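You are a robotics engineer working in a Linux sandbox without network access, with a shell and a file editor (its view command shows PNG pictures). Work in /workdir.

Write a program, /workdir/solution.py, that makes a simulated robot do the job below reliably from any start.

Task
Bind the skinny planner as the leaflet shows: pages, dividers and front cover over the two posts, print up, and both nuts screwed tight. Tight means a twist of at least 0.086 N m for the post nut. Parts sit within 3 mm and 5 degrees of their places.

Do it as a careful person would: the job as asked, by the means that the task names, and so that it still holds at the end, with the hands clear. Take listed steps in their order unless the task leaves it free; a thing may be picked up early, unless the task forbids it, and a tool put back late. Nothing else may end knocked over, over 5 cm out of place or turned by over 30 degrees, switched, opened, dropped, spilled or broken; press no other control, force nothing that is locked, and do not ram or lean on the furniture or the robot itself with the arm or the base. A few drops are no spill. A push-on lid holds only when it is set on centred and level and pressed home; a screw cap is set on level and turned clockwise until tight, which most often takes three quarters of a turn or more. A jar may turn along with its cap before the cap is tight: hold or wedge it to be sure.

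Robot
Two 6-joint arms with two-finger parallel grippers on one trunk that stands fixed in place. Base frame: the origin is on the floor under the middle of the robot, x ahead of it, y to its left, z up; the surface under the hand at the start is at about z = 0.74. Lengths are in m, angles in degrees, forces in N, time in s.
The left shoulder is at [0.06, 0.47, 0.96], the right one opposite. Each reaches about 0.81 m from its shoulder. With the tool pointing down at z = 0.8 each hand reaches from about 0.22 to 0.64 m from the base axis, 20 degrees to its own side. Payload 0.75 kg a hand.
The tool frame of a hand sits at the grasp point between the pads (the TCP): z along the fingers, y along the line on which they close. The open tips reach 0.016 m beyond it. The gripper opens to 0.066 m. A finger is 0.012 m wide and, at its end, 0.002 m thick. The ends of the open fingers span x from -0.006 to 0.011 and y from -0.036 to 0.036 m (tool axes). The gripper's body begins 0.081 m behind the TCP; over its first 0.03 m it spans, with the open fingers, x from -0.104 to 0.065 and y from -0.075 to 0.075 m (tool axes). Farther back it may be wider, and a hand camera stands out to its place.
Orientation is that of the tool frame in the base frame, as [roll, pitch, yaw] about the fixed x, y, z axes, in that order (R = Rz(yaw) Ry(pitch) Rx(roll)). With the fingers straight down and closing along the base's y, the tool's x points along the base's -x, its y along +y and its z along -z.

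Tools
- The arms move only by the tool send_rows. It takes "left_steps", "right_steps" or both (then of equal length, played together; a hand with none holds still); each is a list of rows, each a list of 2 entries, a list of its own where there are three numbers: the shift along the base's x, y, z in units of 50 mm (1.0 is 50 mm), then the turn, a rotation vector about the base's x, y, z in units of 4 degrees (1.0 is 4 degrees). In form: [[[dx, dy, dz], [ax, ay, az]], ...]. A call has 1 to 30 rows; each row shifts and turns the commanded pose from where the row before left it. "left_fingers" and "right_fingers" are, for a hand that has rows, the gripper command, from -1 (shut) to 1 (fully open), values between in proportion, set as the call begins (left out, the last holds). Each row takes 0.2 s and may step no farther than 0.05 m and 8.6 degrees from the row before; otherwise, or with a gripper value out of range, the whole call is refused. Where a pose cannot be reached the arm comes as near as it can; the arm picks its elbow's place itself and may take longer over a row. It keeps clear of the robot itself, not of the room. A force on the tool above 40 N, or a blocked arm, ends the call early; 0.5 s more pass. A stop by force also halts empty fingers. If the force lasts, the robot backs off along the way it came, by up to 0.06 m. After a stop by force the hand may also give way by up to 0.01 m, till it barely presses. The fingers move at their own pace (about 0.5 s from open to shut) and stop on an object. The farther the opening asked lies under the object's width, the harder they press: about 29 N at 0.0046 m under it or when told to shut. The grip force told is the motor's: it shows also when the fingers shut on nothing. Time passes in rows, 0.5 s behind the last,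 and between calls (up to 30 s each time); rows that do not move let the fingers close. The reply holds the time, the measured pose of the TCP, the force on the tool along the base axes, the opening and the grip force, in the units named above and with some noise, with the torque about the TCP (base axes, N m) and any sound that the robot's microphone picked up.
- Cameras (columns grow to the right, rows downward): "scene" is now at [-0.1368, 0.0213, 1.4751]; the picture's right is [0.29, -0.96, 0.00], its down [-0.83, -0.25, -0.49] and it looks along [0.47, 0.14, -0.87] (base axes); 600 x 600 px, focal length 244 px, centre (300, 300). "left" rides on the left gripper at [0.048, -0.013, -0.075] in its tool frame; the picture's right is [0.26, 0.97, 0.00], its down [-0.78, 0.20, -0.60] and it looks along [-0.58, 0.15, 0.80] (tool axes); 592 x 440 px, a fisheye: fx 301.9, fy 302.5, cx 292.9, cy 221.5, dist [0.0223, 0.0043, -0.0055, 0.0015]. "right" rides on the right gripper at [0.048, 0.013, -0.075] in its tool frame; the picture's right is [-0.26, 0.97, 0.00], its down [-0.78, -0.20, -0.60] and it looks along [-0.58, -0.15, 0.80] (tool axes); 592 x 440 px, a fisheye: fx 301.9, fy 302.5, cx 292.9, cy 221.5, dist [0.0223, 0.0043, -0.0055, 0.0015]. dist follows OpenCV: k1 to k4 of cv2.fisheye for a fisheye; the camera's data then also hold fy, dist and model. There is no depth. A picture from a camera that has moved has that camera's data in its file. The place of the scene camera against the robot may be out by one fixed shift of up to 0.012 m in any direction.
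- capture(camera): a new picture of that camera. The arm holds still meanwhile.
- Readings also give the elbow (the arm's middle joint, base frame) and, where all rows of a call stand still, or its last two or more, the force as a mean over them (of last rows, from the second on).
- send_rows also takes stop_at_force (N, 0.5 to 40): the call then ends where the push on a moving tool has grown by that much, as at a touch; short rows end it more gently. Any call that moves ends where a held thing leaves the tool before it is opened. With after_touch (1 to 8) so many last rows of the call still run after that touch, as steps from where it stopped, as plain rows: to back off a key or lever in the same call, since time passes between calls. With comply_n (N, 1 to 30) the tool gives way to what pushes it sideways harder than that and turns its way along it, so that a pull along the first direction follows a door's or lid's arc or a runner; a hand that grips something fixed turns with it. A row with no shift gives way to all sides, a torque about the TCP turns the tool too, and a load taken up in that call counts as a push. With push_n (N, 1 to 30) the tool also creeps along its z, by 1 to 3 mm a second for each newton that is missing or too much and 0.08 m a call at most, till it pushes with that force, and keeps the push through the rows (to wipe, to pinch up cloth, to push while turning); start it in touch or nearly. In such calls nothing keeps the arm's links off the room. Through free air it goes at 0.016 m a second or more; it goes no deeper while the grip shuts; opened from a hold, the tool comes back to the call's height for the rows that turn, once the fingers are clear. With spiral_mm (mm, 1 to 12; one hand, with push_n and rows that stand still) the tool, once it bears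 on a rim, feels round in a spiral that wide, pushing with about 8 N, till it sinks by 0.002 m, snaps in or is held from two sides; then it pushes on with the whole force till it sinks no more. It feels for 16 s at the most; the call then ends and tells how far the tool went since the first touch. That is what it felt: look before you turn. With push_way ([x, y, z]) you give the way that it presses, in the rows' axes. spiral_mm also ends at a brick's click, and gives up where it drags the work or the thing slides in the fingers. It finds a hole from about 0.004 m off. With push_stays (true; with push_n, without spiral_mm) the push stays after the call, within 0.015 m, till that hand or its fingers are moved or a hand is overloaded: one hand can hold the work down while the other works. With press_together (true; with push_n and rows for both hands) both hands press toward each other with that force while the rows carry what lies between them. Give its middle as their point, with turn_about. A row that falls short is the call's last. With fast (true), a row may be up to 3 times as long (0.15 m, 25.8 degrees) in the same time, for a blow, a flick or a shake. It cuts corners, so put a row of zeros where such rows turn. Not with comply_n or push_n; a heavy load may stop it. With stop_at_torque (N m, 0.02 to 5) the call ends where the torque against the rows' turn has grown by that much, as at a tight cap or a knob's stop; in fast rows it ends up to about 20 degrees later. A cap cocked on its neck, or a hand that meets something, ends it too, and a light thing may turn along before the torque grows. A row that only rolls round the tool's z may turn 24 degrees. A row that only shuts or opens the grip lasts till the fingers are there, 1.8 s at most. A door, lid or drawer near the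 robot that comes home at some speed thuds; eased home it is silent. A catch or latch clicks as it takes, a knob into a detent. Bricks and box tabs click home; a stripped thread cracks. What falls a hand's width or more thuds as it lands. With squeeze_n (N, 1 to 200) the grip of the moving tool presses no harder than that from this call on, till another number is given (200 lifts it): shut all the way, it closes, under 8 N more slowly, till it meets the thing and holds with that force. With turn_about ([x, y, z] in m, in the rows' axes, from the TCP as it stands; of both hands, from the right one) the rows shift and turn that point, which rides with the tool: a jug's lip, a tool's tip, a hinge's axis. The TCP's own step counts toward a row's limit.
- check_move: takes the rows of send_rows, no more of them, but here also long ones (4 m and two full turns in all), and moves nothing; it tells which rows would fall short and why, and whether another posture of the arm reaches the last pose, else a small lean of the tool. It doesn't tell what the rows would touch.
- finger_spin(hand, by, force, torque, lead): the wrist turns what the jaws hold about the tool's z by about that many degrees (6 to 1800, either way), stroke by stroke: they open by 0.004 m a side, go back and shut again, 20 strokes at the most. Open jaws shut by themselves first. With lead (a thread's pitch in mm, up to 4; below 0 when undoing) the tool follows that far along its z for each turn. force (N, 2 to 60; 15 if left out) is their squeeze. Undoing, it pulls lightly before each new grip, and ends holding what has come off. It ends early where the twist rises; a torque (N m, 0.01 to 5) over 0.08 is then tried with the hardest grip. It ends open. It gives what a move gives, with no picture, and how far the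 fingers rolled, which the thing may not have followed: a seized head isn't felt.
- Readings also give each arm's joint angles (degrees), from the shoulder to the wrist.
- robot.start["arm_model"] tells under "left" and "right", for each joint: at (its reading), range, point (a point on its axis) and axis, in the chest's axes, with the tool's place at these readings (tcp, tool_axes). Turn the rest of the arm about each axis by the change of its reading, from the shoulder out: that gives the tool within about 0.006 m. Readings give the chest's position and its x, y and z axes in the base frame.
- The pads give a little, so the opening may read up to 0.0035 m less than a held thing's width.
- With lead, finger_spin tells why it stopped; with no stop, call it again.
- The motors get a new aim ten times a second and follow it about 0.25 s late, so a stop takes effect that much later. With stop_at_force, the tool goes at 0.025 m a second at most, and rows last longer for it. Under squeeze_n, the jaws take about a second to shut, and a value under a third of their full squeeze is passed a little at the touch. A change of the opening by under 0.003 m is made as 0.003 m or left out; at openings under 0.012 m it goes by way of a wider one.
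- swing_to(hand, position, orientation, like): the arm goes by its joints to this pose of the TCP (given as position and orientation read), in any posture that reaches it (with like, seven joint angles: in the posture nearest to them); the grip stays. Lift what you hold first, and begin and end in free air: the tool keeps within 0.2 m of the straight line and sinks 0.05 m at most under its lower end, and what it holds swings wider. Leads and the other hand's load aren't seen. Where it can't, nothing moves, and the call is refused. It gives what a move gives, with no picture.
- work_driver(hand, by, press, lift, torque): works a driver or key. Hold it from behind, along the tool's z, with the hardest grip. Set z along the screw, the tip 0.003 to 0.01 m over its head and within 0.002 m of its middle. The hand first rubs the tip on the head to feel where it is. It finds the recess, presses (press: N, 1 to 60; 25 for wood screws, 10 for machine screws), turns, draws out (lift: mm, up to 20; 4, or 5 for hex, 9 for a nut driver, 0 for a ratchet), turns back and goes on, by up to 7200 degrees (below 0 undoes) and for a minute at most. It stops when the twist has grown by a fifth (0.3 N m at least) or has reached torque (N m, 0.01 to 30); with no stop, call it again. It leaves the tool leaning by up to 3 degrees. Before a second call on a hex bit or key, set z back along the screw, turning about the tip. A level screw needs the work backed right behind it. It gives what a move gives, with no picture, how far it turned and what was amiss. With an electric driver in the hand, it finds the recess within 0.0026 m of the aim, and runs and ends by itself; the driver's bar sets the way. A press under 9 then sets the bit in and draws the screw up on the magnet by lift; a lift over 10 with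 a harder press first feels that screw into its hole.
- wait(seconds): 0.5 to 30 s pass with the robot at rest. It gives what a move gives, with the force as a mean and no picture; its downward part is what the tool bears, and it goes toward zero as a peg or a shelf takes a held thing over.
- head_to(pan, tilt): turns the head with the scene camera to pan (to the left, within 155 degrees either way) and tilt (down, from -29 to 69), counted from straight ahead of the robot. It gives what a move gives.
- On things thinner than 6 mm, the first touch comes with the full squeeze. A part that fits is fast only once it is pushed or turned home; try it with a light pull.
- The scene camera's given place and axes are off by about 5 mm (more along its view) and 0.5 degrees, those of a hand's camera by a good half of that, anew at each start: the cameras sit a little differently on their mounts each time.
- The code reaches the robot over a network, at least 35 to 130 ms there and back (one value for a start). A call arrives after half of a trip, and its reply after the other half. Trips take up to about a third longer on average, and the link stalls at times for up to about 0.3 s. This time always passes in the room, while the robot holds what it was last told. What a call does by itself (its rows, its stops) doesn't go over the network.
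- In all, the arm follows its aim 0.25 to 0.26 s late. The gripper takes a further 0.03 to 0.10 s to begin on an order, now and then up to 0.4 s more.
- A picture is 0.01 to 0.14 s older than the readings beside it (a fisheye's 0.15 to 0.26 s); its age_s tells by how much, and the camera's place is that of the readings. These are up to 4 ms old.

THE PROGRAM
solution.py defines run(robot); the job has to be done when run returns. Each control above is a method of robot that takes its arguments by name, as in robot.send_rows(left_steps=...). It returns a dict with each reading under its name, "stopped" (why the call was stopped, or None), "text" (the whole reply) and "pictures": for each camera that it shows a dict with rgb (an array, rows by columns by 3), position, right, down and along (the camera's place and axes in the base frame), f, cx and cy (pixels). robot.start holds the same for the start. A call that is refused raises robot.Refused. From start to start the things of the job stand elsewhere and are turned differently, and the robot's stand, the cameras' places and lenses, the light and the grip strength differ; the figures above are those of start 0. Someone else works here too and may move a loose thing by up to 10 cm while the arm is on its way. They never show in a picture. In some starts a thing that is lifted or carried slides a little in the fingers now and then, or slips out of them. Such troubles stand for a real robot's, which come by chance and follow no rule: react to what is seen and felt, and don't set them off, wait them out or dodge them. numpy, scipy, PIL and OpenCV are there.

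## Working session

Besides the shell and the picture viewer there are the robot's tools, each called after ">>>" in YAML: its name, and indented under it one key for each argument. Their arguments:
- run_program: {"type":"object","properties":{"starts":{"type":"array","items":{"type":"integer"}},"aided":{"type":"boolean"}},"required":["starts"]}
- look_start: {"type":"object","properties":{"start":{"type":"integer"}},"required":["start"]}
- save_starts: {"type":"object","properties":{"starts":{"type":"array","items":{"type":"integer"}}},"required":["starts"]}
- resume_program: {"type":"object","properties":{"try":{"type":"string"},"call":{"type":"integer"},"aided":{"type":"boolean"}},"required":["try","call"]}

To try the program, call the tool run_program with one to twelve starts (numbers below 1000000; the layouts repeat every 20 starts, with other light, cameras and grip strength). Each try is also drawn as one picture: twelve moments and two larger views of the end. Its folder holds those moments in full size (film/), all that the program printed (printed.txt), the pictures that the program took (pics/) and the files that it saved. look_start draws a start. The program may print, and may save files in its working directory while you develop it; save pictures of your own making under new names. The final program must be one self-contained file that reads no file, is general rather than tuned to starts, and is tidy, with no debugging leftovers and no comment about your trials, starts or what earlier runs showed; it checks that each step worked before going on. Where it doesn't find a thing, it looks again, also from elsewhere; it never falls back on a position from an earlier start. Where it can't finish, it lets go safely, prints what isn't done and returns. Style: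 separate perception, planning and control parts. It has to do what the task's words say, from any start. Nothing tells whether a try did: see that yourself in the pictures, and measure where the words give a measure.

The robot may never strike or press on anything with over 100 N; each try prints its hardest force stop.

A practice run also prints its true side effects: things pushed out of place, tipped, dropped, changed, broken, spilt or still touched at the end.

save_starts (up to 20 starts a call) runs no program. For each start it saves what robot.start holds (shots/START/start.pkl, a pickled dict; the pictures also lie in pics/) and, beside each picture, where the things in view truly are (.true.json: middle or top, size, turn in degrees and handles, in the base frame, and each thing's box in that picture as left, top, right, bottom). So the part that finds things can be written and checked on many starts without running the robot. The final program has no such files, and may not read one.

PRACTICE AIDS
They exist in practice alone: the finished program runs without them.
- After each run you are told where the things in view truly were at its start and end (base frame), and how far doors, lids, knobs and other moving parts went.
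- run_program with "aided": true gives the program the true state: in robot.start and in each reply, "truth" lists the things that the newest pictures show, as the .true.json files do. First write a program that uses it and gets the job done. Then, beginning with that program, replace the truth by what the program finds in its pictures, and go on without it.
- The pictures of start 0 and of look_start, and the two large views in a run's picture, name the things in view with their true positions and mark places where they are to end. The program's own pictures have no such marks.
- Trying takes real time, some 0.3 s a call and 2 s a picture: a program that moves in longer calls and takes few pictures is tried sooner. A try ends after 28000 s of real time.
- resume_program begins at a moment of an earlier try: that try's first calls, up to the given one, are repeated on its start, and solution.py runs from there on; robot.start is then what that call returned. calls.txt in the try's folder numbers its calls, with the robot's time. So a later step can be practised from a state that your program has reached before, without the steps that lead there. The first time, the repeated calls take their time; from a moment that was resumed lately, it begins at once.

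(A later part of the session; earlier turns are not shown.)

```bash
cd /workdir && cat dev/x13.py && cat dev/trace.py && cat dev/tv.sh && cat dev/mont.py && cat dev/load.py
```

```text
# rescue experiment: sheets let go beside the posts, nuts laid on their sides
_CAP_T=1900; _CAP_S=12
_X={'lay':False,'done':set()}
_ts=Binder.thread_sheet
def _thread(b):
    part=b.load.part; k=LEAFLET_ORDER.index(part); V=int(abs(b.robot.start['left_position'][0])*1e4)%2
    if part in _X['done'] or k==0 and V: return _ts(b)
    _X['done'].add(part)
    y,yaw=[(30,0),(32,5),(6,0),(30,-20)][k]
    place=at_height(b.bench.planner@flat_pose(0,y*MM,0,yaw*DEG),POST_TOP_Z+part.thickness+9*MM)
    b.arm.travel(place@b.load.grip); b.look_with_load(); b.arm.move(place@b.load.grip,pace=5*MM,rest=2)
    b.arm.grip(FULL_OPENING); _log('MODE let go beside posts',y,yaw)
    raise Setback('dev drop')
Binder.thread_sheet=_thread
_cl=Binder.choose_leg
def _choose(b,part,place,goal,visited,m):
    if part is NUT and _X['lay']:
        spots=[place] if _X['lay']==1 else b.bench.relay_spots(NUT)[3:9]
        legs=[l for arm in b.arms if arm.model.landmarks for spot in spots for l in plan_legs(b.bench,arm,NUT,place,[e@shift(z=1.5*MM)@tipped(0,s*66*DEG) for e in stances(NUT,spot) for s in (1,-1)],(30*DEG,-30*DEG),3)]
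        leg=next((l for l in sorted(legs,key=lambda l:l.cost) if b.is_allowed(NUT,l)),None)
        if leg is not None:
            leg.onward=replace(leg); _log('MODE lay',_sh(leg)); return leg
    return _cl(b,part,place,goal,visited,m)
Binder.choose_leg=_choose
_pd=Binder.put_down
def _put(b,place):
    _pd(b,place)
    if _X['lay'] and tilt_of(place)>1: _X['lay']=False; b.lost_at[NUT]=levelled(b.bench.places[NUT].pop(0))
Binder.put_down=_put
def _fit(b,post):
    b.find_planner_if_lost(); home=b.bench.posts()[post]
    if post not in _X['done']: _X['done'].add(post); _X['lay']=post+1
    b.fetch(NUT,nut_goal(b.builder.model,home)); b.set_nut(post); b.turn_nut(post,CATCH_THREAD)
    for _ in range(3):
        _S['all']=True; b.has_nut(post); b.face_nut(post,RUN_DOWN); b.turn_nut(post,RUN_DOWN,home)
    _S['all']=True; b.has_nut(post); _S['all']=False
Binder.fit_nut=_fit
def _work(b):
    b.persist(b.meet_planner)
    for p in LEAFLET_ORDER: b.persist(b.meet_sheet,p)
    for p in LEAFLET_ORDER[:4]:
        if not b.persist(b.bind_sheet,p): return
    for post in (0,1): b.persist(b.fit_nut,post)
Binder.work=_work
import pickle as _pickle, time as _time, traceback as _tb
cv2.setNumThreads(1)
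np.set_printoptions(precision=1,suppress=True,linewidth=220)
class _Abort(BaseException): pass
_CAP_T,_CAP_S=2800,12
_S={'setbacks':0,'t':0.,'pic':0,'depth':0,'call':0,'truth':[]}
_out=None
def _log(*a):
    _out.write('%6.1f c%-4d p%-3d '%(_S['t'],_S['call'],_S['pic'])+'  '*_S['depth']+' '.join(str(x) for x in a)+'\n'); _out.flush()
def _sh(x):
    if isinstance(x,np.ndarray) and x.shape==(4,4):
        if x[2,2]<0: return 'T'+_sh(x@DOWN)
        return '<%.1f %.1f %.1f|%.1f %.1f %.1f>'%(*(x[:3,3]*1e3),*Rotation.from_matrix(x[:3,:3]).as_euler('xyz',degrees=True))
    if isinstance(x,Part): return x.name
    if isinstance(x,Arm): return x.hand
    if isinstance(x,Fit): return 'fit %.2f %s'%(x.support,_sh(x.place))
    if isinstance(x,Leg): return 'leg %.1f %s hold%s %s->%s %s'%(x.cost,x.arm.hand,_sh(x.hold),_sh(x.start),_sh(x.end),'DRAG' if x.is_drag else 'last' if x.onward is None else 'relay')
    if isinstance(x,Stroke): return '.'
    if isinstance(x,(list,tuple)) and len(x)>6: return '[%d]'%len(x)
    if isinstance(x,(list,tuple)): return '['+', '.join(_sh(y) for y in x)+']'
    if isinstance(x,(float,np.floating)): return '%.4g'%x
    if isinstance(x,(Picture,Binder,np.ndarray,Landmark)) or callable(x): return '.'
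    return str(x)
def _wrap(owner,name,enter=False,extra=None,quiet=False):
    f=owner[name] if isinstance(owner,dict) else getattr(owner,name)
    def g(*a,**k):
        args=' '.join(s for s in map(_sh,a) if s!='.')
        if enter: _log('>',name,args)
        _S['depth']+=enter; t=_time.process_time()
        try: r=f(*a,**k)
        except Exception as e: _S['depth']-=enter; _log('!',name,type(e).__name__,e); raise
        _S['depth']-=enter; t=_time.process_time()-t
        if quiet and not r: return r
        if not enter or r is not None or extra: _log('=',name,'' if enter else args,'->',_sh(r),extra(*a) if extra else '','(%.0fs cpu)'%t if t>2 and not enter else '')
        return r
    if isinstance(owner,dict): owner[name]=g
    else: setattr(owner,name,g)
def _st(b,*a):
    A=b.arm; r=A.reply
    return 'tool%s w%.1f F%s'%(_sh(A.tool),A.opening*1e3,r[A.hand+'_wrist_force'])+(' grip'+_sh(b.load.grip) if b.load else '')
for _n in ('sight_sheet','sight_held','sight_posts','sight_nuts','spot_sheets','spot_nuts','spot_tray','sight_stack'): _wrap(globals(),_n)
for _n in ('bind_sheet','fit_nut','survey','find','thread_sheet','set_nut','has_nut','run_down','tighten','make_room','put_down','press_home','overview'): _wrap(Binder,_n,True)
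_wrap(Binder,'calibrate',True,lambda b,p:'err %s mount %s miss %.2f'%(b.arm.model.errors[:12]/DEG,b.arm.model.errors[12:15]*1e3,b.arm.model.worst_miss(b.arm.model.landmarks[-1])*1e3))
for _n in ('pick','drag','look_with_load','lower_and_let_go'): _wrap(Binder,_n,False,_st)
for _n in ('choose_leg',): _wrap(Binder,_n)
_wrap(Binder,'note_if_bound',quiet=True)
_fn=Binder.face_nut
def _face_nut(b,post,stroke):
    _S['all']=True
    try: _fn(b,post,stroke)
    finally: _S['all']=False
    _log('= face_nut nut in tool',(inverse(b.arm.tool)@b.nut_place(post))[:3,3]*1e3,'z %.1f'%(b.arm.tool[2,3]*1e3),'planner',_sh(b.bench.planner))
Binder.face_nut=_face_nut
_tn=Binder.turn_nut
def _turn_nut(b,post,stroke,*a):
    A=b.arm; send=A.send; left=b.bench.thread_left[post]; o=[]
    def spy(aims,**k):
        if 'stop_at_torque' in k: o.append('z%.1f w%.1f F%s T%.2f'%(A.tool[2,3]*1e3,A.opening*1e3,A.reply[A.hand+'_wrist_force'],A.reply[A.hand+'_wrist_torque'][2]))
        r=send(aims,**k)
        if 'stop_at_torque' in k: o.append('-> z%.1f w%.1f F%s T%.2f'%(A.tool[2,3]*1e3,A.opening*1e3,A.reply[A.hand+'_wrist_force'],A.reply[A.hand+'_wrist_torque'][2]))
        return r
    A.send=spy; r='ERR'
    try: r=_tn(b,post,stroke,*a); return r
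    finally:
        del A.send
        _log('= turn_nut %d/%d t%.3f p%d %s left %d'%((left-b.bench.thread_left[post])/DEG,stroke.angle/DEG+.01,stroke.torque,stroke.press,{True:'STOP',False:'free'}.get(r,r),b.bench.thread_left[post]/DEG),' '.join(o).replace(', ',' '))
Binder.turn_nut=_turn_nut
_wrap(globals(),'sight_round_post')
_wrap(Arm,'wiggle',False,lambda A:'z%.1f'%(A.tool[2,3]*1e3))
_wrap(Arm,'set_on',False,lambda A,goal,p:'err %s'%(difference(A.tool,goal)*[1e3,1e3,1e3,57,57,57]))
_print=print
def print(*a):
    if a and str(a[0]).startswith('Setback'): _S['setbacks']+=1
    _log('PRINT',*a); _print(*a)
def _truth(T):
    out=[]
    for t in T:
        n=t['name']
        if not any(w in n for w in ('cover','block','divider','nut','tray','leaflet')): continue
        same=[u for u in _S['truth'] if u['name']==n]
        u=min(same,key=lambda u:np.linalg.norm(np.subtract(u['centre'],t['centre']))) if same else None
        d=np.linalg.norm(np.subtract(u['centre'],t['centre'])) if u else 9
        if u is None or (n=='post nut' and len(same)<2 and d>.1): _S['truth'].append(dict(t)); new=True
        else:
            new=d>.0025 or abs((u['yaw']-t['yaw']+180)%360-180)>2 or abs(u['tilt']-t['tilt'])>2 or (_S.get('all') and (n=='back cover' or (n=='post nut' and t['centre'][2]>.765)))
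            if new: u.update(t)
        if new: out.append('%s(%d,%d,%d|%d,t%d)'%(''.join(w[:4] for w in n.split()[:2]),*np.round(np.array(t['centre'])*1e3),t['yaw']+90,t['tilt']))
    if out: _log('TRUE',' '.join(out))
class Recorder:
    def __init__(s,robot):
        s._r=robot; s.start=robot.start; s.Refused=robot.Refused; s._f=open('log.pkl','wb'); s._put('start',{},robot.start)
    def _put(s,name,k,r):
        if isinstance(r,dict) and name!='start' and r.get('pictures'):
            r=dict(r,pictures={c:{k_:v for k_,v in p.items() if k_!='rgb'} for c,p in r['pictures'].items()})
        _pickle.dump((name,k,r),s._f); s._f.flush()
    def __getattr__(s,name):
        def call(**k):
            _S['call']+=1
            if _S['t']>_CAP_T or _S['setbacks']>_CAP_S: raise _Abort('cap')
            try: r=getattr(s._r,name)(**k)
            except s.Refused as e: s._put(name,k,'Refused '+str(e)); _log('REFUSED',name,e); raise
            s._put(name,k,r); _S['t']=r.get('time',_S['t']); _S['pic']+=name=='capture'
            if name=='capture': _truth(r.get('truth',[]))
            odd=[l for l in r['text'].split('\n') if not l.startswith(('left','right','chest','head','time','truth','taken','every row','stops so far'))]
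            if odd and 'torque grew' not in odd[0]: _log('NOTE',name,' / '.join(odd)[:260])
            return r
        return call
_run=run
def run(robot):
    global _out
    _out=open('trace.txt','w')
    try: _run(Recorder(robot))
    except _Abort: _log('ABORTED by dev cap'); print('ABORTED by dev cap')
    except Exception: _log(_tb.format_exc()); raise
    _log('end cpu %.0f'%_time.process_time())
#!/bin/bash
# tv.sh RUN from to : compact trace view
sed -n "${2:-1},${3:-9999}p" /workdir/runs/$1/trace.txt | sed -e 's/ F\[[^]]*\]//; s/ c[0-9]* */ /; s/|0\.0 0\.0 /|/g; s/|-0\.0 -*0\.0 /|/g; s/|0\.0 -0\.0 /|/g; s/ -> None//; s/  */ /g; s/hold<0.0 0.0 0.0|0.0>/hold0/' | cut -c1-${4:-200}
"""mont.py RUN cols scale p p p  (p = capture count column of trace.txt)"""
import sys,glob,os
from PIL import Image, ImageDraw
def pics(run):
    d=run if os.path.isdir(run) else '/workdir/runs/'+run
    fs=sorted(glob.glob(d+'/pics/*.png'),key=lambda f:int(os.path.basename(f).split('_')[0]))
    return [None]+[f for f in fs if not os.path.basename(f).startswith('000_')]
def mont(files,out='m.png',cols=3,scale=1.0,crop=None,labels=None):
    ims=[Image.open(f).convert('RGB') for f in files]
    if crop: ims=[i.crop(crop) for i in ims]
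    w,h=max(i.width for i in ims),max(i.height for i in ims); w=int(w*scale);h=int(h*scale)
    W=Image.new('RGB',(cols*w,((len(ims)+cols-1)//cols)*h))
    for k,(i,f) in enumerate(zip(ims,labels or files)):
        i=i.resize((int(i.width*scale),int(i.height*scale)),Image.LANCZOS); ImageDraw.Draw(i).text((3,3),f.split('/')[-1],fill=(255,255,0))
        W.paste(i,((k%cols)*w,(k//cols)*h))
    W.save(out)
if __name__=='__main__':
    if os.path.exists('/workdir/m.png'): os.remove('/workdir/m.png')
    P=pics(sys.argv[1]); cols=int(sys.argv[2]); sc=float(sys.argv[3])
    mont([P[int(n)] for n in sys.argv[4:]],'/workdir/m.png',cols,sc,labels=['p'+n for n in sys.argv[4:]])
import json,glob,pickle,sys,os
for _f in sorted(glob.glob('/workdir/src/*.py')): exec(compile(open(_f).read(),_f,'exec'))
from scipy.optimize import least_squares
np.set_printoptions(precision=2,suppress=True,linewidth=200)
def load(p):
    d=json.load(open(p.replace('.png','.json'))); d['rgb']=cv2.imread(p)[:,:,::-1].copy(); return Picture(d)
def toolT(r,h): return pose(Rotation.from_euler('xyz',r[h+'_orientation'],degrees=True).as_matrix(),r[h+'_position'])
def show(T): return '%s %s'%(np.round(T[:3,3]*1e3,1),np.round(Rotation.from_matrix(T[:3,:3]).as_euler('xyz',degrees=True),2))
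def overlay(pic,T,M,im=None,k=2,col=(255,0,0)):
    if im is None: im=cv2.resize(pic.image.clip(0,255).astype(np.uint8),None,fx=k,fy=k,interpolation=cv2.INTER_CUBIC)
    for u in pic.project(carry(T,edge_points(M,T))): cv2.circle(im,tuple(np.round((u+.5)*k-.5).astype(int)),0,col,2)
    return im
def tile(ims,cols,out='/workdir/m.png'):
    h=max(i.shape[0] for i in ims); w=max(i.shape[1] for i in ims)
    W=np.zeros((h*((len(ims)+cols-1)//cols),w*cols,3),np.uint8)
    for k,i in enumerate(ims): W[(k//cols)*h:(k//cols)*h+i.shape[0],(k%cols)*w:(k%cols)*w+i.shape[1]]=i.clip(0,255)
    cv2.imwrite(out,W[:,:,::-1])
def rect(pic,T,xr,yr,res,z=0):
    X,Y=np.meshgrid(np.arange(xr[0],xr[1],res),np.arange(yr[1],yr[0],-res))
    return pic.sample(pic.project(carry(T,np.stack([X,Y,np.full_like(X,z)],-1)))).clip(0,255).astype(np.uint8)
def readlog(run):
    out=[]
    with open(f'/workdir/runs/{run}/log.pkl','rb') as f:
        while True:
            try: out.append(pickle.load(f))
            except EOFError: return out
NAMES={'back cover':'back cover','note pages':'note page block','teal divider':'teal tab divider','week pages':'week page block','orange divider':'orange tab divider','month pages':'month page block','front cover':'striped front cover'}
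def truth(s,cam='scene'): return json.load(open(f'/workdir/shots/{s}/pics/000_{cam}.true.json'))['things']
def start(s): return pickle.load(open(f'/workdir/shots/{s}/start.pkl','rb'))
def true_place(T,part):
    t=[t for t in T if t['name']==NAMES[part.name]]
    return flat_pose(*t[0]['centre'][:2],t[0]['foot_top_z'][0]+part.thickness,(t[0]['yaw']+90)*DEG) if t else None
def all_truth(s):
    T=[]
    for c in ('scene','left','right'):
        for t in truth(s,c):
            if not any(u['name']==t['name'] and np.hypot(*np.subtract(u['centre'],t['centre'])[:2])<.02 for u in T): T.append(t)
    return T
def told_mount(cam):
    s=1 if cam=='left' else -1
    return pose(nearest_rotation(np.array([[.26*s,.97,0],[-.78,.2*s,-.6],[-.58,.15*s,.8]]).T),[.048,-.013*s,-.075])
def captures(run):
    """(p index, camera, file, truth, opening, call)"""
    sys.path.insert(0,'/workdir/dev'); import mont
    L=readlog(run); P=mont.pics(run); p=0; w={'left':.066,'right':.066}; out=[]
    for i,(n,k,r) in enumerate(L):
        if isinstance(r,dict):
            for h in w: w[h]=r.get(h+'_grip_width',w[h])
        if n=='capture':
            p+=1; out.append((p,k['camera'],P[p],r.get('truth',[]),w.get(k['camera']),i))
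    return out
def load_hand(f,cam,w):
    pic=load(f)
    if cam!='scene': hide_fingers(pic,told_mount(cam),w)
    g=white_balance(load(os.path.dirname(f)+f"/000_{cam}.png")); pic.image*=g.astype(np.float32); pic.ceiling=255*g
    return pic
```

```bash
cd /workdir && grep -n "" runs/024_start501/trace.txt | sed -n '/p8[0-9]/,/p10[6-9]/p' | cut -c1-220 | head -90
```

```text
188: 511.8 c275  p80  = sight_nuts <282.5 518.4 756.0|0.0 0.0 0.0> 0.11 -> [<280.9 517.4 749.4|0.0 0.0 0.0>]  
189: 526.7 c282  p80  = pick nut leg 3.6 left hold<1.3 0.0 -0.7|0.0 30.0 0.0> <280.9 517.0 756.0|0.0 0.0 0.0>-><282.5 518.4 757.5|0.0 -66.0 -90.0> relay -> None toolT<291.2 515.0 839.4|-0.5 29.8 -0.5> w13.8 F[-0.3, 0.1, 
190: 532.1 c284  p81  TRUE postnut(282,518,827|-41,t65)
191: 532.1 c285  p82  = sight_held nut <278.4 518.8 828.9|-1.7 -65.1 -87.8> -> fit 0.87 <278.3 517.1 827.7|-1.7 -65.1 -87.8>  
192: 532.1 c285  p82  = look_with_load  -> . toolT<278.4 521.0 838.5|-0.9 -35.1 -88.9> w13.8 F[3.0, 2.4, -4.4] gripT<8.2 0.0 8.1|0.0 30.0 0.0> 
193: 532.1 c285  p82  > put_down <282.5 518.4 757.5|0.0 -66.0 -90.0>
194: 541.4 c290  p82    = lower_and_let_go <282.5 518.4 757.5|0.0 -66.0 -90.0> 0.001 -> None toolT<284.9 519.7 843.7|1.2 -36.2 -92.3> w65.9 F[0.9, 2.5, -6.1] 
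195: 541.4 c290  p82  > overview <282.5 518.4 757.5|0.0 0.0 -90.0>
196: 546.8 c293  p83    TRUE postnut(289,522,754|268,t90)
197: 546.8 c294  p84  = overview  -> .  
198: 546.8 c294  p84  = spot_tray [<370.4 567.3 750.0|0.0 0.0 -7.8>, <370.4 567.3 750.0|0.0 0.0 -12.8>, <370.4 567.3 750.0|0.0 0.0 -2.8>, <370.4 567.3 750.0|0.0 0.0 -17.8>, <370.4 567.3 750.0|0.0 0.0 2.2>] -> <369.6 566.
199: 546.8 c294  p84  = spot_nuts 0.756 [0.08255, 0.4825, 0.3184, 0.7184] -> [<286.5 515.2 756.0|0.0 0.0 0.0>]  
200: 550.3 c298  p86  = sight_nuts <286.5 515.2 756.0|0.0 0.0 0.0> 0.11 -> [<284.0 511.9 753.5|-0.2 -90.0 87.9>]  
201: 550.3 c300  p86  = choose_leg nut <284.0 511.9 753.3|-0.2 -90.0 87.9> <479.8 219.3 785.0|0.0 0.0 98.0> [<280.9 517.0 756.0|0.0 0.0 0.0>] False -> leg 8.8 left hold<0.8 0.0 1.3|0.0 -60.0 0.0> <284.0 511.9 753.3|0.2 9
202: 556.9 c303  p88  = sight_nuts <284.0 511.9 753.3|0.2 90.0 -92.1> 0.11 -> []  
203: 556.9 c304  p88  = choose_leg nut <282.6 -24.6 756.0|0.0 0.0 0.0> <479.8 219.3 785.0|0.0 0.0 98.0> [<280.9 517.0 756.0|0.0 0.0 0.0>] False -> leg 0.2 left hold<1.5 0.0 0.0|0.0 0.0 0.0> <282.6 -24.6 756.0|0.0 0.0 -60
204: 562.7 c307  p90  = sight_nuts <282.6 -24.6 756.0|0.0 0.0 -60.0> 0.11 -> [<273.3 -39.9 755.4|0.0 0.0 -60.0>]  
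205: 562.7 c308  p90  = choose_leg nut <273.3 -39.7 756.0|0.0 0.0 -60.0> <479.8 219.3 785.0|0.0 0.0 98.0> [<280.9 517.0 756.0|0.0 0.0 0.0>] True -> leg 0.3 left hold<1.5 0.0 0.0|0.0 0.0 0.0> <273.3 -39.7 756.0|0.0 0.0 -6
206: 566.2 c312  p92  = sight_nuts <273.3 -39.7 756.0|0.0 0.0 -60.0> 0.11 -> [<273.4 -39.9 755.5|0.0 0.0 -60.0>]  
207: 579.5 c318  p92  ! pick Setback the fingers didn't get down round the nut
208: 579.5 c318  p92  PRINT Setback: the fingers didn't get down round the nut.
209: 585.0 c322  p92  = choose_leg nut <273.3 -39.8 756.0|0.0 0.0 -60.0> <479.8 219.3 785.0|0.0 0.0 98.0> [] False -> leg 0.3 left hold<1.5 0.0 0.0|0.0 0.0 0.0> <273.3 -39.8 756.0|0.0 0.0 -60.0>-><479.8 219.3 785.0|0.0 0
210: 586.7 c324  p93  TRUE strifron(361,-37,759|1,t0)
211: 586.7 c325  p94  = sight_nuts <273.3 -39.8 756.0|0.0 0.0 -60.0> 0.11 -> [<274.9 -39.3 755.5|0.0 0.0 -60.0>]  
212: 597.5 c330  p94  ! pick Setback the fingers didn't get down round the nut
213: 597.5 c330  p94  PRINT Setback: the fingers didn't get down round the nut.
214: 601.7 c334  p94  = choose_leg nut <274.8 -39.2 756.0|0.0 0.0 -60.0> <479.8 219.3 785.0|0.0 0.0 98.0> [] False -> leg 0.3 left hold<1.5 0.0 0.0|0.0 0.0 0.0> <274.8 -39.2 756.0|0.0 0.0 -60.0>-><479.8 219.3 785.0|0.0 0
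215: 603.4 c336  p95  TRUE strifron(355,-36,759|0,t0)
216: 603.4 c337  p96  = sight_nuts <274.8 -39.2 756.0|0.0 0.0 -60.0> 0.11 -> [<275.1 -39.5 754.3|0.0 0.0 -60.0>]  
217: 614.1 c342  p96  ! pick Setback the fingers didn't get down round the nut
218: 614.1 c342  p96  PRINT Setback: the fingers didn't get down round the nut.
219: 619.4 c346  p96  = choose_leg nut <274.7 -39.0 756.0|0.0 0.0 -60.0> <479.8 219.3 785.0|0.0 0.0 98.0> [] False -> leg 0.3 left hold<1.5 0.0 0.0|0.0 0.0 0.0> <274.7 -39.0 756.0|0.0 0.0 -60.0>-><479.8 219.3 785.0|0.0 0
220: 621.0 c348  p97  TRUE strifron(355,-33,757|3,t10) covetray(365,-36,749|3,t0)
221: 621.0 c349  p98  = sight_nuts <274.7 -39.0 756.0|0.0 0.0 -60.0> 0.11 -> [<275.1 -38.3 754.7|0.0 0.0 -60.0>]  
222: 631.8 c354  p98  ! pick Setback the fingers didn't get down round the nut
223: 631.8 c354  p98  PRINT Setback: the fingers didn't get down round the nut.
224: 637.8 c358  p98  = choose_leg nut <274.8 -37.9 756.0|0.0 0.0 -60.0> <479.8 219.3 785.0|0.0 0.0 98.0> [] False -> leg 0.3 left hold<1.5 0.0 0.0|0.0 0.0 0.0> <274.8 -37.9 756.0|0.0 0.0 -60.0>-><479.8 219.3 785.0|0.0 0
225: 639.4 c360  p99  TRUE postnut(290,-30,751|226,t0)
226: 639.4 c361  p100 = sight_nuts <274.8 -37.9 756.0|0.0 0.0 -60.0> 0.11 -> [<277.0 -37.3 755.2|0.0 0.0 -60.0>]  
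227: 650.2 c366  p100 ! pick Setback the fingers didn't get down round the nut
228: 650.2 c366  p100 PRINT Setback: the fingers didn't get down round the nut.
229: 656.0 c370  p100 = choose_leg nut <276.8 -37.1 756.0|0.0 0.0 -60.0> <479.8 219.3 785.0|0.0 0.0 98.0> [] False -> leg 0.3 left hold<1.5 0.0 0.0|0.0 0.0 0.0> <276.8 -37.1 756.0|0.0 0.0 -60.0>-><479.8 219.3 785.0|0.0 0
230: 657.6 c372  p101 TRUE strifron(360,-31,757|1,t10) postnut(292,-28,751|226,t0) covetray(369,-34,749|2,t0)
231: 657.6 c372  p101 = sight_nuts <276.8 -37.1 756.0|0.0 0.0 -60.0> 0.11 -> [<279.1 -35.9 754.3|0.0 0.0 -60.0>]  
232: 668.1 c377  p101 ! pick Setback the fingers didn't get down round the nut
233: 668.1 c377  p101 PRINT Setback: the fingers didn't get down round the nut.
234: 673.9 c381  p101 = choose_leg nut <278.7 -35.5 756.0|0.0 0.0 -60.0> <479.8 219.3 785.0|0.0 0.0 98.0> [] False -> leg 0.3 left hold<1.5 0.0 0.0|0.0 0.0 0.0> <278.7 -35.5 756.0|0.0 0.0 -60.0>-><479.8 219.3 785.0|0.0 0
235: 675.6 c383  p102 TRUE strifron(363,-28,758|1,t10) postnut(296,-26,751|225,t0) covetray(373,-31,749|2,t0)
236: 675.6 c384  p103 = sight_nuts <278.7 -35.5 756.0|0.0 0.0 -60.0> 0.11 -> [<281.8 -33.0 754.9|0.0 0.0 -60.0>]  
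237: 686.3 c389  p103 ! pick Setback the fingers didn't get down round the nut
238: 686.3 c389  p103 PRINT Setback: the fingers didn't get down round the nut.
239: 690.6 c393  p103 = choose_leg nut <281.5 -32.7 756.0|0.0 0.0 -60.0> <479.8 219.3 785.0|0.0 0.0 98.0> [] False -> leg 0.2 left hold<1.5 0.0 0.0|0.0 0.0 0.0> <281.5 -32.7 756.0|0.0 0.0 -60.0>-><479.8 219.3 785.0|0.0 0
240: 692.3 c395  p104 = sight_nuts <281.5 -32.7 756.0|0.0 0.0 -60.0> 0.11 -> [<281.4 -33.5 754.7|0.0 0.0 -60.0>]  
241: 702.9 c400  p104 ! pick Setback the fingers didn't get down round the nut
242: 702.9 c400  p104 PRINT Setback: the fingers didn't get down round the nut.
243: 707.1 c404  p104 = choose_leg nut <281.1 -33.2 756.0|0.0 0.0 -60.0> <479.8 219.3 785.0|0.0 0.0 98.0> [] False -> leg 0.3 left hold<1.5 0.0 0.0|0.0 0.0 0.0> <281.1 -33.2 756.0|0.0 0.0 -60.0>-><479.8 219.3 785.0|0.0 0
244: 708.8 c406  p105 = sight_nuts <281.1 -33.2 756.0|0.0 0.0 -60.0> 0.11 -> [<281.7 -33.4 755.3|0.0 0.0 -60.0>]  
245: 719.1 c411  p105 ! pick Setback the fingers didn't get down round the nut
246: 719.1 c411  p105 PRINT Setback: the fingers didn't get down round the nut.
247: 719.1 c412  p105 ABORTED by dev cap
248: 719.1 c412  p105 PRINT ABORTED by dev cap
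249: 719.1 c412  p105 end cpu 145
```

```bash
cd /workdir && python dev/mont.py 024_start501 3 0.9 84 86 88 90 92 98 && grep -n "calibrate\|spot_tray\|TRUE" runs/024_start501/trace.txt | head -24 | cut -c1-330
```

```text
1:   1.2 c2    p1   TRUE backcove(438,241,757|215,t0) notepage(387,572,760|-7,t0) tealtab(385,-123,759|3,t0) weekpage(377,486,760|-7,t0) orantab(376,49,759|3,t0) montpage(398,657,760|-7,t0) strifron(375,-37,759|3,t0) postnut(285,523,751|68,t0) postnut(287,-32,751|228,t0) covetray(360,-38,749|3,t0) planleaf(686,274,873|8,t0) page
2:   2.5 c4    p2   > calibrate back cover
14:  35.8 c27   p11  = calibrate  -> <430.2 232.8 743.0|0.0 0.0 -145.5> err [ 0.  -0.3 -0.   2.6  1.7 -4.   0.  -0.2  0.2 -0.   0.   0. ] mount [-0.1 -0.3 -0.4] miss 0.25 
15:  35.8 c27   p11  > calibrate note pages
27:  64.5 c48   p19  = calibrate  -> <384.5 565.2 763.5|0.0 0.0 -7.6> err [ 0.   0.6 -0.1  2.8  1.7 -4.2  0.   1.3  0.4 -0.2 -0.1  0. ] mount [-0.  -0.8 -0.3] miss 0.33 
36:  67.7 c51   p20    = spot_tray [12] -> <370.4 567.3 750.0|0.0 0.0 -7.8>  
38:  67.7 c51   p20  > calibrate teal divider
50: 103.4 c73   p29  = calibrate  -> <376.2 -114.6 761.0|0.0 0.0 3.5> err [-0.   0.3 -0.2  2.5 -0.4 -3.1  0.   0.5  0.1 -0.1  0.1 -0. ] mount [-0.7 -0.6 -0.4] miss 0.20 
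56: 106.5 c77   p31    = spot_tray [12] -> <355.5 -28.0 750.0|0.0 0.0 3.6>  
63: 132.3 c89   p33      TRUE notepage(370,299,806|215,t1)
69: 144.3 c96   p35      TRUE notepage(437,242,772|215,t1)
73: 151.1 c102  p37    TRUE notepage(438,239,745|214,t0)
81: 183.7 c116  p40    TRUE tealtab(287,34,811|3,t10)
87: 205.1 c126  p41    TRUE tealtab(293,34,759|3,t10)
92: 231.1 c141  p45    TRUE tealtab(452,209,811|220,t0)
100: 241.5 c150  p47      TRUE tealtab(464,197,746|214,t9)
108: 274.7 c165  p51      TRUE tealtab(505,180,800|215,t1)
114: 286.6 c171  p52      TRUE tealtab(432,237,772|214,t0)
118: 293.4 c176  p53    TRUE tealtab(432,237,749|214,t0)
126: 312.6 c188  p56    TRUE weekpage(444,241,799|214,t2)
134: 326.3 c197  p58      TRUE weekpage(437,236,769|214,t34)
145: 387.3 c214  p61    TRUE backcove(448,224,757|214,t0) notepage(448,225,745|214,t0) tealtab(443,222,749|214,t0) weekpage(448,223,753|214,t0)
157: 425.6 c232  p66    TRUE orantab(459,199,811|193,t1)
165: 441.5 c242  p68      TRUE orantab(462,170,750|214,t18)
```

View /workdir/m.png

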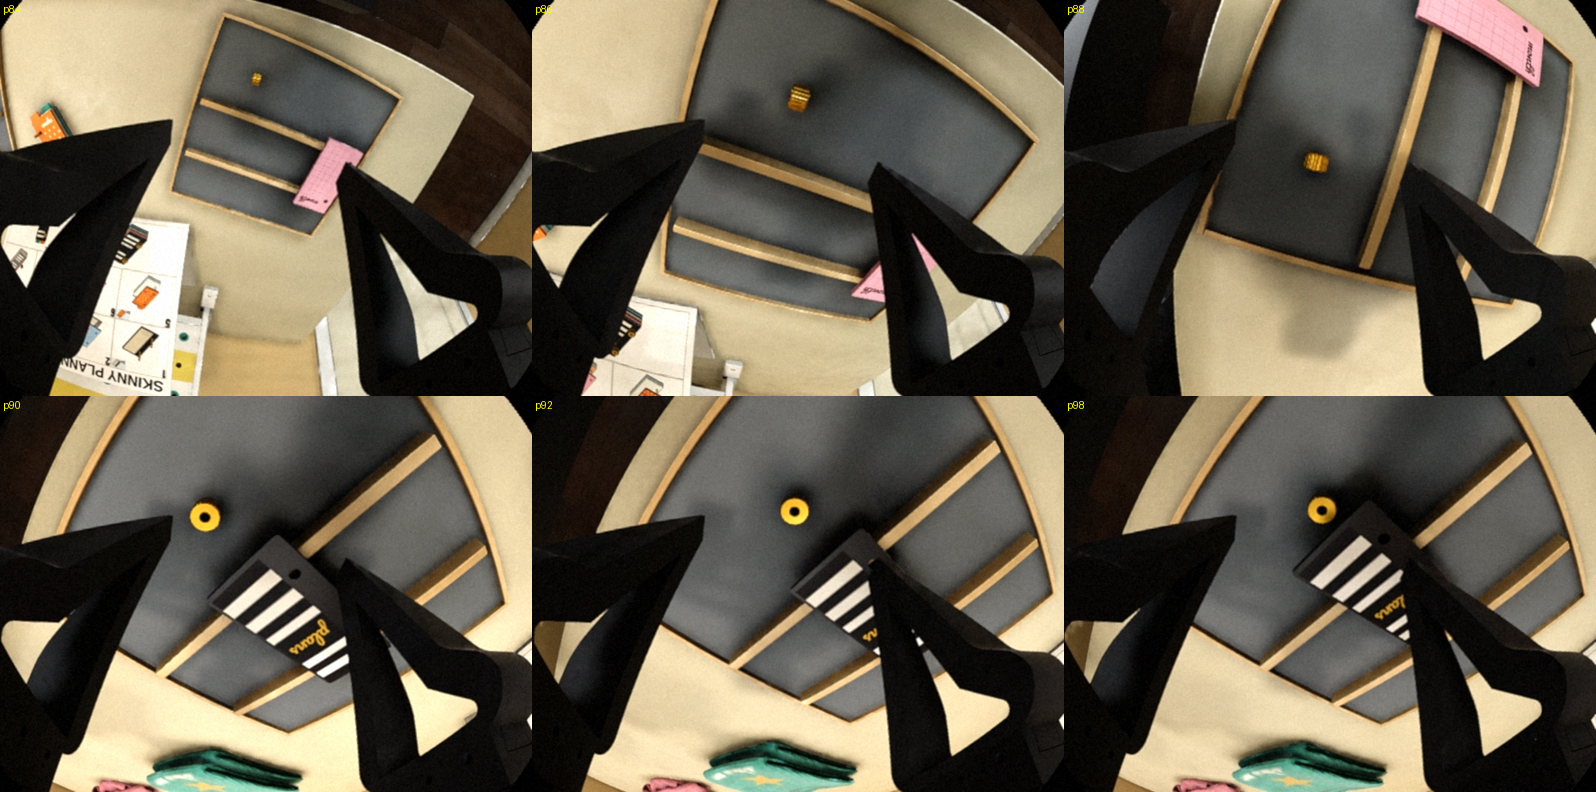

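```bash
cd /workdir && cat dev/t_side.py && cat dev/t_nut.py | head -50 && dev/tv.sh 024_start509 1 999 170 | sed -n '/p9[6-9]/,$p' | grep -v "spot_tray\|> overview\|= overview\|sight_held\|look_with" | head -70
```

```text
"""t_side.py RUN... : supports of the upright and the lying fit at true nuts"""
exec(open('/workdir/dev/load.py').read())
cv2.setNumThreads(1)
for run in sys.argv[1:]:
    C=captures(run); out=[]; seen=0
    for (p,cam,f,T,w,i),nx in zip(C,C[1:]):
        if cam=='scene' or w<.06 or nx[5]==i+1: continue
        pic=None
        d=json.load(open(f.replace('.png','.json'))); eye=np.array(d['position'])
        for t in [t for t in T if t['name']=='post nut' and t['centre'][2]<.757]:
            if eye[2]>1 or np.hypot(*(eye-t['centre'])[:2])>.11: continue
            if t['tilt']<45 and seen>7: continue
            pic=pic or load_hand(f,cam,w); g=flat_pose(*t['centre'][:2],.756 if t['centre'][2]>.749 else .75,0)
            if not pic.shows(pic.pixels_of(carry(g,[[[0,0,0],[.015,0,0],[-.015,0,0],[0,.015,0],[0,-.015,0]]]))).all(): continue
            seen+=t['tilt']<45
            S=brass_spots(pic,g[2,3],area_round(g,.125),.6*MM,2); near=[s for s in S if apart(s,g)<.035]
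            if not near: out.append('p%d:nospot'%p+'SIDE'*(t['tilt']>45)); continue
            u=fit_upright_nut(pic,near[0]); c,yaw=stripes_at(pic,near[0]); l=list(fit_nuts_on_side(pic,near[:1]))
            other=max([f.support for f in fit_nuts_on_side(pic,[s for s in S if apart(s,g)>.035])] or [0])
            out.append('p%d:%s%.2f c%.2f(o%.2f)'%(p,'SIDE' if t['tilt']>45 else '',u.support,c,other)+(' %.2f ax%.0f/%.0f z%.0f;'%(l[0].support,yaw/DEG%180,np.degrees(np.arctan2(l[0].place[1,2],l[0].place[0,2]))%180,l[0].place[2,3]*1e3) if l else ''))
    print(run,' '.join(out))
"""t_nut.py RUN... : loose-nut detection in close pictures, for weights of the brightness term"""
exec(open('/workdir/dev/load.py').read())
cv2.setNumThreads(1)
import inspect,re
src=open('/workdir/src/e_sight.py').read()
V={'old':'np.log(image[..., 0] / image[..., 2])','.5':'np.log(image[..., 0] ** 1.5 / image[..., 2])','.3':'np.log(image[..., 0] ** 1.3 / image[..., 2])'}
V={'new':0}
res={k:[0,0,0,0,0,0] for k in V}; miss=[]
for run in sys.argv[1:]:
    seen=0
    C=captures(run)
    for (p,cam,f,T,w,i),nx in zip(C,C[1:]):
        if cam=='scene' or w<.06 or nx[5]==i+1: continue
        pic=None
        N=[t for t in T if t['name']=='post nut' and t['centre'][2]<.755]
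        if not N: continue
        d=json.load(open(f.replace('.png','.json'))); eye=np.array(d['position'])
        for t in N:
            far=int(eye[2]>1)
            if np.hypot(*(eye-t['centre'])[:2])>(.15 if far else .11): continue
            if seen>14: break
            pic=pic or load_hand(f,cam,w); g=flat_pose(*t['centre'][:2],t['foot_top_z'][1],0)
            if not pic.shows(pic.pixels_of(carry(g,[[[0,0,0],[.015,0,0],[-.015,0,0],[0,.015,0],[0,-.015,0]]]))).all(): continue
            seen+=1
            for k,v in V.items():
                pass
                P=spot_nuts(pic,g[2,3],area_round(g,.2))[:2] if far else sight_nuts(pic,g,.11)
                ok=any(apart(q,g)<.045 for q in P); o=3*far
                res[k][o]+=1; res[k][o+1]+=ok; res[k][o+2]+=len(P)-ok
                if not far and len(P)>ok: miss.append('FP:%s:p%d'%(run,p))
                if not ok: miss.append('%s:%s:p%d%s'%(k,run[2:].replace('_start','/'),p,'F'*far))
print(res); print(' '.join(miss))
 493.3 p96 = sight_nuts <306.6 -20.3 756.0|60.0> 0.11 -> [<298.9 -14.8 749.3|60.0>] 
 513.7 p96 = pick nut leg 3.7 left hold<1.3 0.0 -0.7|0.0 30.0 0.0> <299.7 -15.1 756.0|60.0>-><306.6 -20.3 757.5|0.0 -66.0 -30.0> relay toolT<303.3 -8.1 835.4|0.4 29.9 60.
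 518.8 p97 TRUE postnut(304,-23,824|111,t64)
 518.8 p98 > put_down <306.6 -20.3 757.5|0.0 -66.0 -30.0>
 529.1 p98 = lower_and_let_go <306.6 -20.3 757.5|0.0 -66.0 -30.0> 0.001 toolT<307.7 -22.3 842.0|-0.4 -37.0 -29.6> w66.0 
 537.4 p99 TRUE postnut(309,-25,754|149,t90)
 537.4 p100 = spot_nuts 0.756 [0.1066, 0.5066, -0.2203, 0.1797] -> [<313.0 -24.7 756.0|0.0>, <365.8 168.5 756.0|0.0>, <383.8 158.9 756.0|0.0>] 
 541.0 p102 = sight_nuts <313.0 -24.7 756.0|0.0> 0.11 -> [<318.9 -29.2 752.3|0.0 90.0 -31.7>] 
 568.4 p102 = choose_leg nut <318.6 -29.2 753.3|0.0 90.0 -31.7> <353.0 224.1 785.0|96.1> [<299.7 -15.1 756.0|60.0>] False -> leg 9.0 left hold<0.8 0.0 -1.3|0.0 60.0 0.0> 
 573.1 p104 = sight_nuts T<310.1 -23.9 753.3|0.0 90.0 -31.7> 0.11 -> [] 
 577.8 p106 = sight_nuts <365.8 168.5 756.0|0.0> 0.11 -> [] 
 581.9 p107 = spot_nuts 0.756 [0.12, 0.62, -0.45, 0.85] -> [<267.6 411.6 756.0|0.0>, <307.2 -37.2 756.0|0.0>, <610.8 342.0 756.0|0.0>, <438.0 -94.8 756.0|0.0>, <436.8 -70
 584.1 p108 = spot_nuts 0.756 [0.0676, 0.4676, 0.2116, 0.6116] -> [<268.0 425.2 756.0|0.0>] 
 587.5 p110 = sight_nuts <268.0 425.2 756.0|0.0> 0.11 -> [<267.4 424.1 753.3|0.0>] 
 587.5 p110 = choose_leg nut <266.7 423.9 756.0|0.0> <353.0 224.1 785.0|96.1> [<299.7 -15.1 756.0|60.0>] False -> leg 0.2 left hold<1.5 0.0 0.0|0.0> <266.7 423.9 756.0|0.
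 589.9 p112 = sight_nuts <266.7 423.9 756.0|0.0> 0.11 -> [<267.2 423.5 754.8|0.0>] 
 601.4 p112 = pick nut leg 0.2 left hold<1.5 0.0 0.0|0.0> <266.8 423.4 756.0|0.0>-><353.0 224.1 785.0|96.1> last toolT<270.5 423.5 819.6|0.1 -0.5 -0.1> w13.9 gripT<0.9 0.
 601.4 p112 > set_nut 0
 606.2 p113 TRUE postnut(360,233,801|97,t2)
 606.2 p114 = sight_stack orange divider <376.8 191.5 759.0|-26.9> -> fit 0.94 <377.1 191.1 759.9|-0.1 0.1 -26.8> 
 606.2 p114 = sight_posts <377.3 191.1 775.0|-26.8> -> fit 0.88 <376.8 191.5 775.0|-26.8> 
 636.0 p114 = set_on left T<353.0 223.9 790.9|96.2> err [-1.4 -0.7 1.2 -0.1 -0.1 0. ] 
 638.9 p114 = wiggle left z788.4 
 648.4 p114 = turn_nut 269/270 t0.060 p10 free left 1890 z788.2 w13.8 T0.06 -> z787.5 w13.8 F[-0.9 0.5 5.1] T0.18
 648.4 p114 > has_nut 0
 660.8 p115 TRUE backcove(390,214,757|15,t0) notepage(390,213,745|15,t0) tealtab(394,214,749|15,t0) weekpage(390,213,753|15,t0) orantab(396,214,757|15,t0) postnut(350,222
 660.8 p115 = sight_stack orange divider <377.3 191.1 759.0|-26.8> -> fit 0.93 <388.6 218.4 759.7|-0.1 0.1 15.5> (3s cpu)
 665.4 p116 TRUE backcove(390,214,757|15,t0) postnut(350,222,776|172,t0)
 665.4 p116 = sight_stack orange divider <388.6 218.4 759.0|15.5> -> fit 0.92 <388.9 218.6 759.6|-0.1 0.0 15.5> 
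 665.4 p116 = has_nut -> True 
 672.4 p117 TRUE backcove(390,214,757|15,t0) postnut(350,222,776|172,t0)
 672.4 p118 TRUE backcove(390,214,757|15,t0) postnut(350,222,776|172,t0)
 672.4 p118 = sight_round_post orange divider <388.8 218.7 759.0|15.5> -> fit 0.93 <388.9 217.9 760.1|-0.1 0.1 15.4> 
 676.3 p119 TRUE backcove(390,214,757|15,t0) postnut(350,222,776|172,t0)
 676.3 p120 TRUE backcove(390,214,757|15,t0) postnut(350,222,776|172,t0)
 676.3 p120 = sight_round_post orange divider <388.9 217.9 759.0|15.4> -> fit 0.93 <388.7 217.8 760.2|-0.1 0.1 15.5> 
 676.3 p120 = face_nut nut in tool [2.9 1.3 7.4] z 788.0 planner <388.7 217.8 759.0|15.5>
 689.2 p120 = turn_nut 333/334 t0.060 p12 free left 1514 z787.6 w13.8 T0.16 -> z786.2 w13.8 F[-1.6 2.2 6.1] T0.21
 689.2 p120 > has_nut 0
 702.6 p121 TRUE backcove(394,211,757|12,t0) notepage(395,211,745|12,t0) tealtab(399,212,749|11,t0) weekpage(394,211,753|12,t0) orantab(400,212,757|12,t0) postnut(355,222
 702.6 p121 = sight_stack orange divider <393.3 215.7 759.0|15.5> -> fit 0.91 <392.9 216.7 759.6|-0.1 0.1 12.1> 
 702.6 p121 = has_nut -> True 
 709.5 p122 TRUE backcove(394,211,757|12,t0) postnut(355,222,775|199,t0)
 709.5 p122 = sight_round_post orange divider <392.9 216.8 759.0|12.1> -> fit 0.91 <392.9 216.2 759.9|-0.1 0.1 12.0> 
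 713.3 p123 TRUE backcove(394,211,757|12,t0) postnut(355,222,775|199,t0)
 713.3 p123 = sight_round_post orange divider <392.9 216.2 759.0|12.0> -> fit 0.92 <392.9 216.1 760.0|-0.1 0.1 12.0> 
 713.3 p123 = face_nut nut in tool [ 5. -1.4 7.9] z 787.9 planner <392.9 216.1 759.0|12.0>
 726.6 p123 = turn_nut 334/334 t0.060 p12 free left 1183 z787.3 w13.8 T0.10 -> z785.4 w13.8 F[-4.7 3.3 10.8] T0.14
 726.6 p123 > has_nut 0
 740.3 p124 TRUE backcove(392,211,757|7,t0) notepage(392,210,745|7,t0) tealtab(397,211,749|6,t0) weekpage(392,210,753|7,t0) orantab(398,211,757|6,t0) postnut(354,225,774|
 740.3 p125 TRUE backcove(392,211,757|7,t0) postnut(354,225,774|229,t0)
 740.3 p125 = sight_stack orange divider <392.2 216.0 759.0|12.0> -> fit 0.91 <390.4 215.8 759.8|-0.1 0.1 7.1> 
 740.3 p125 = has_nut -> True 
 747.1 p126 TRUE backcove(392,211,757|7,t0) postnut(354,225,774|229,t0)
 747.1 p126 = sight_round_post orange divider <390.4 215.9 759.0|7.1> -> fit 0.92 <389.7 215.6 759.8|-0.1 0.2 6.9> 
 753.6 p127 TRUE backcove(392,211,757|7,t0) postnut(354,225,774|229,t0)
 753.6 p128 TRUE backcove(392,211,757|7,t0) postnut(354,225,774|229,t0)
 753.6 p128 = sight_round_post orange divider <389.7 215.6 759.0|6.9> -> fit 0.91 <390.8 215.2 760.0|-0.1 0.1 7.0> 
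 753.6 p128 = face_nut nut in tool [ 4.4 -1.3 8.8] z 788.2 planner <390.8 215.2 759.0|7.0>
 768.6 p128 = turn_nut 333/334 t0.060 p12 free left 855 z787.5 w13.8 T0.06 -> z786.3 w13.8 F[-4.2 3.3 9.4] T0.16
 768.6 p128 > has_nut 0
 782.0 p129 TRUE backcove(391,206,757|4,t0) notepage(392,206,745|4,t0) tealtab(397,206,749|4,t0) weekpage(392,206,753|4,t0) orantab(398,207,757|4,t0) postnut(354,222,774|
 782.0 p129 = sight_stack orange divider <391.5 211.3 759.0|7.0> -> fit 0.90 <390.5 212.3 759.3|-0.1 0.1 4.9> 
 782.0 p129 = has_nut -> True 
 790.0 p130 = spot_nuts 0.756 [0.12, 0.62, -0.45, 0.85] -> [<307.2 -37.2 756.0|0.0>, <614.4 342.0 756.0|0.0>, <339.6 214.8 756.0|0.0>, <451.2 177.6 756.0|0.0>, <453.6 214
 794.4 p132 = spot_nuts 0.756 [0.1072, 0.5072, -0.2372, 0.1628] -> [<313.6 -23.6 756.0|0.0>] 
 798.0 p134 = sight_nuts <313.6 -23.6 756.0|0.0> 0.11 -> [<319.2 -28.4 752.8|-0.0 90.0 -32.9>] 
 825.0 p134 = choose_leg nut <319.1 -28.4 753.3|-0.0 90.0 -32.9> <424.8 233.7 785.0|103.2> [] False -> leg 9.0 left hold<0.8 0.0 -1.3|0.0 60.0 0.0> T<310.7 -23.0 753.3|-0
 829.7 p136 = sight_nuts T<310.7 -23.0 753.3|-0.0 90.0 -32.9> 0.11 -> [<307.2 -20.4 750.4|-0.2 -90.0 -30.8>] 
 844.9 p136 = pick nut leg 9.0 left hold<0.8 0.0 -1.3|0.0 60.0 0.0> <305.4 -19.7 753.3|-0.2 -90.0 -30.8>-><305.0 60.0 759.0|0.0 -30.0 0.0> relay toolT<298.6 -21.1 835.4|0
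```

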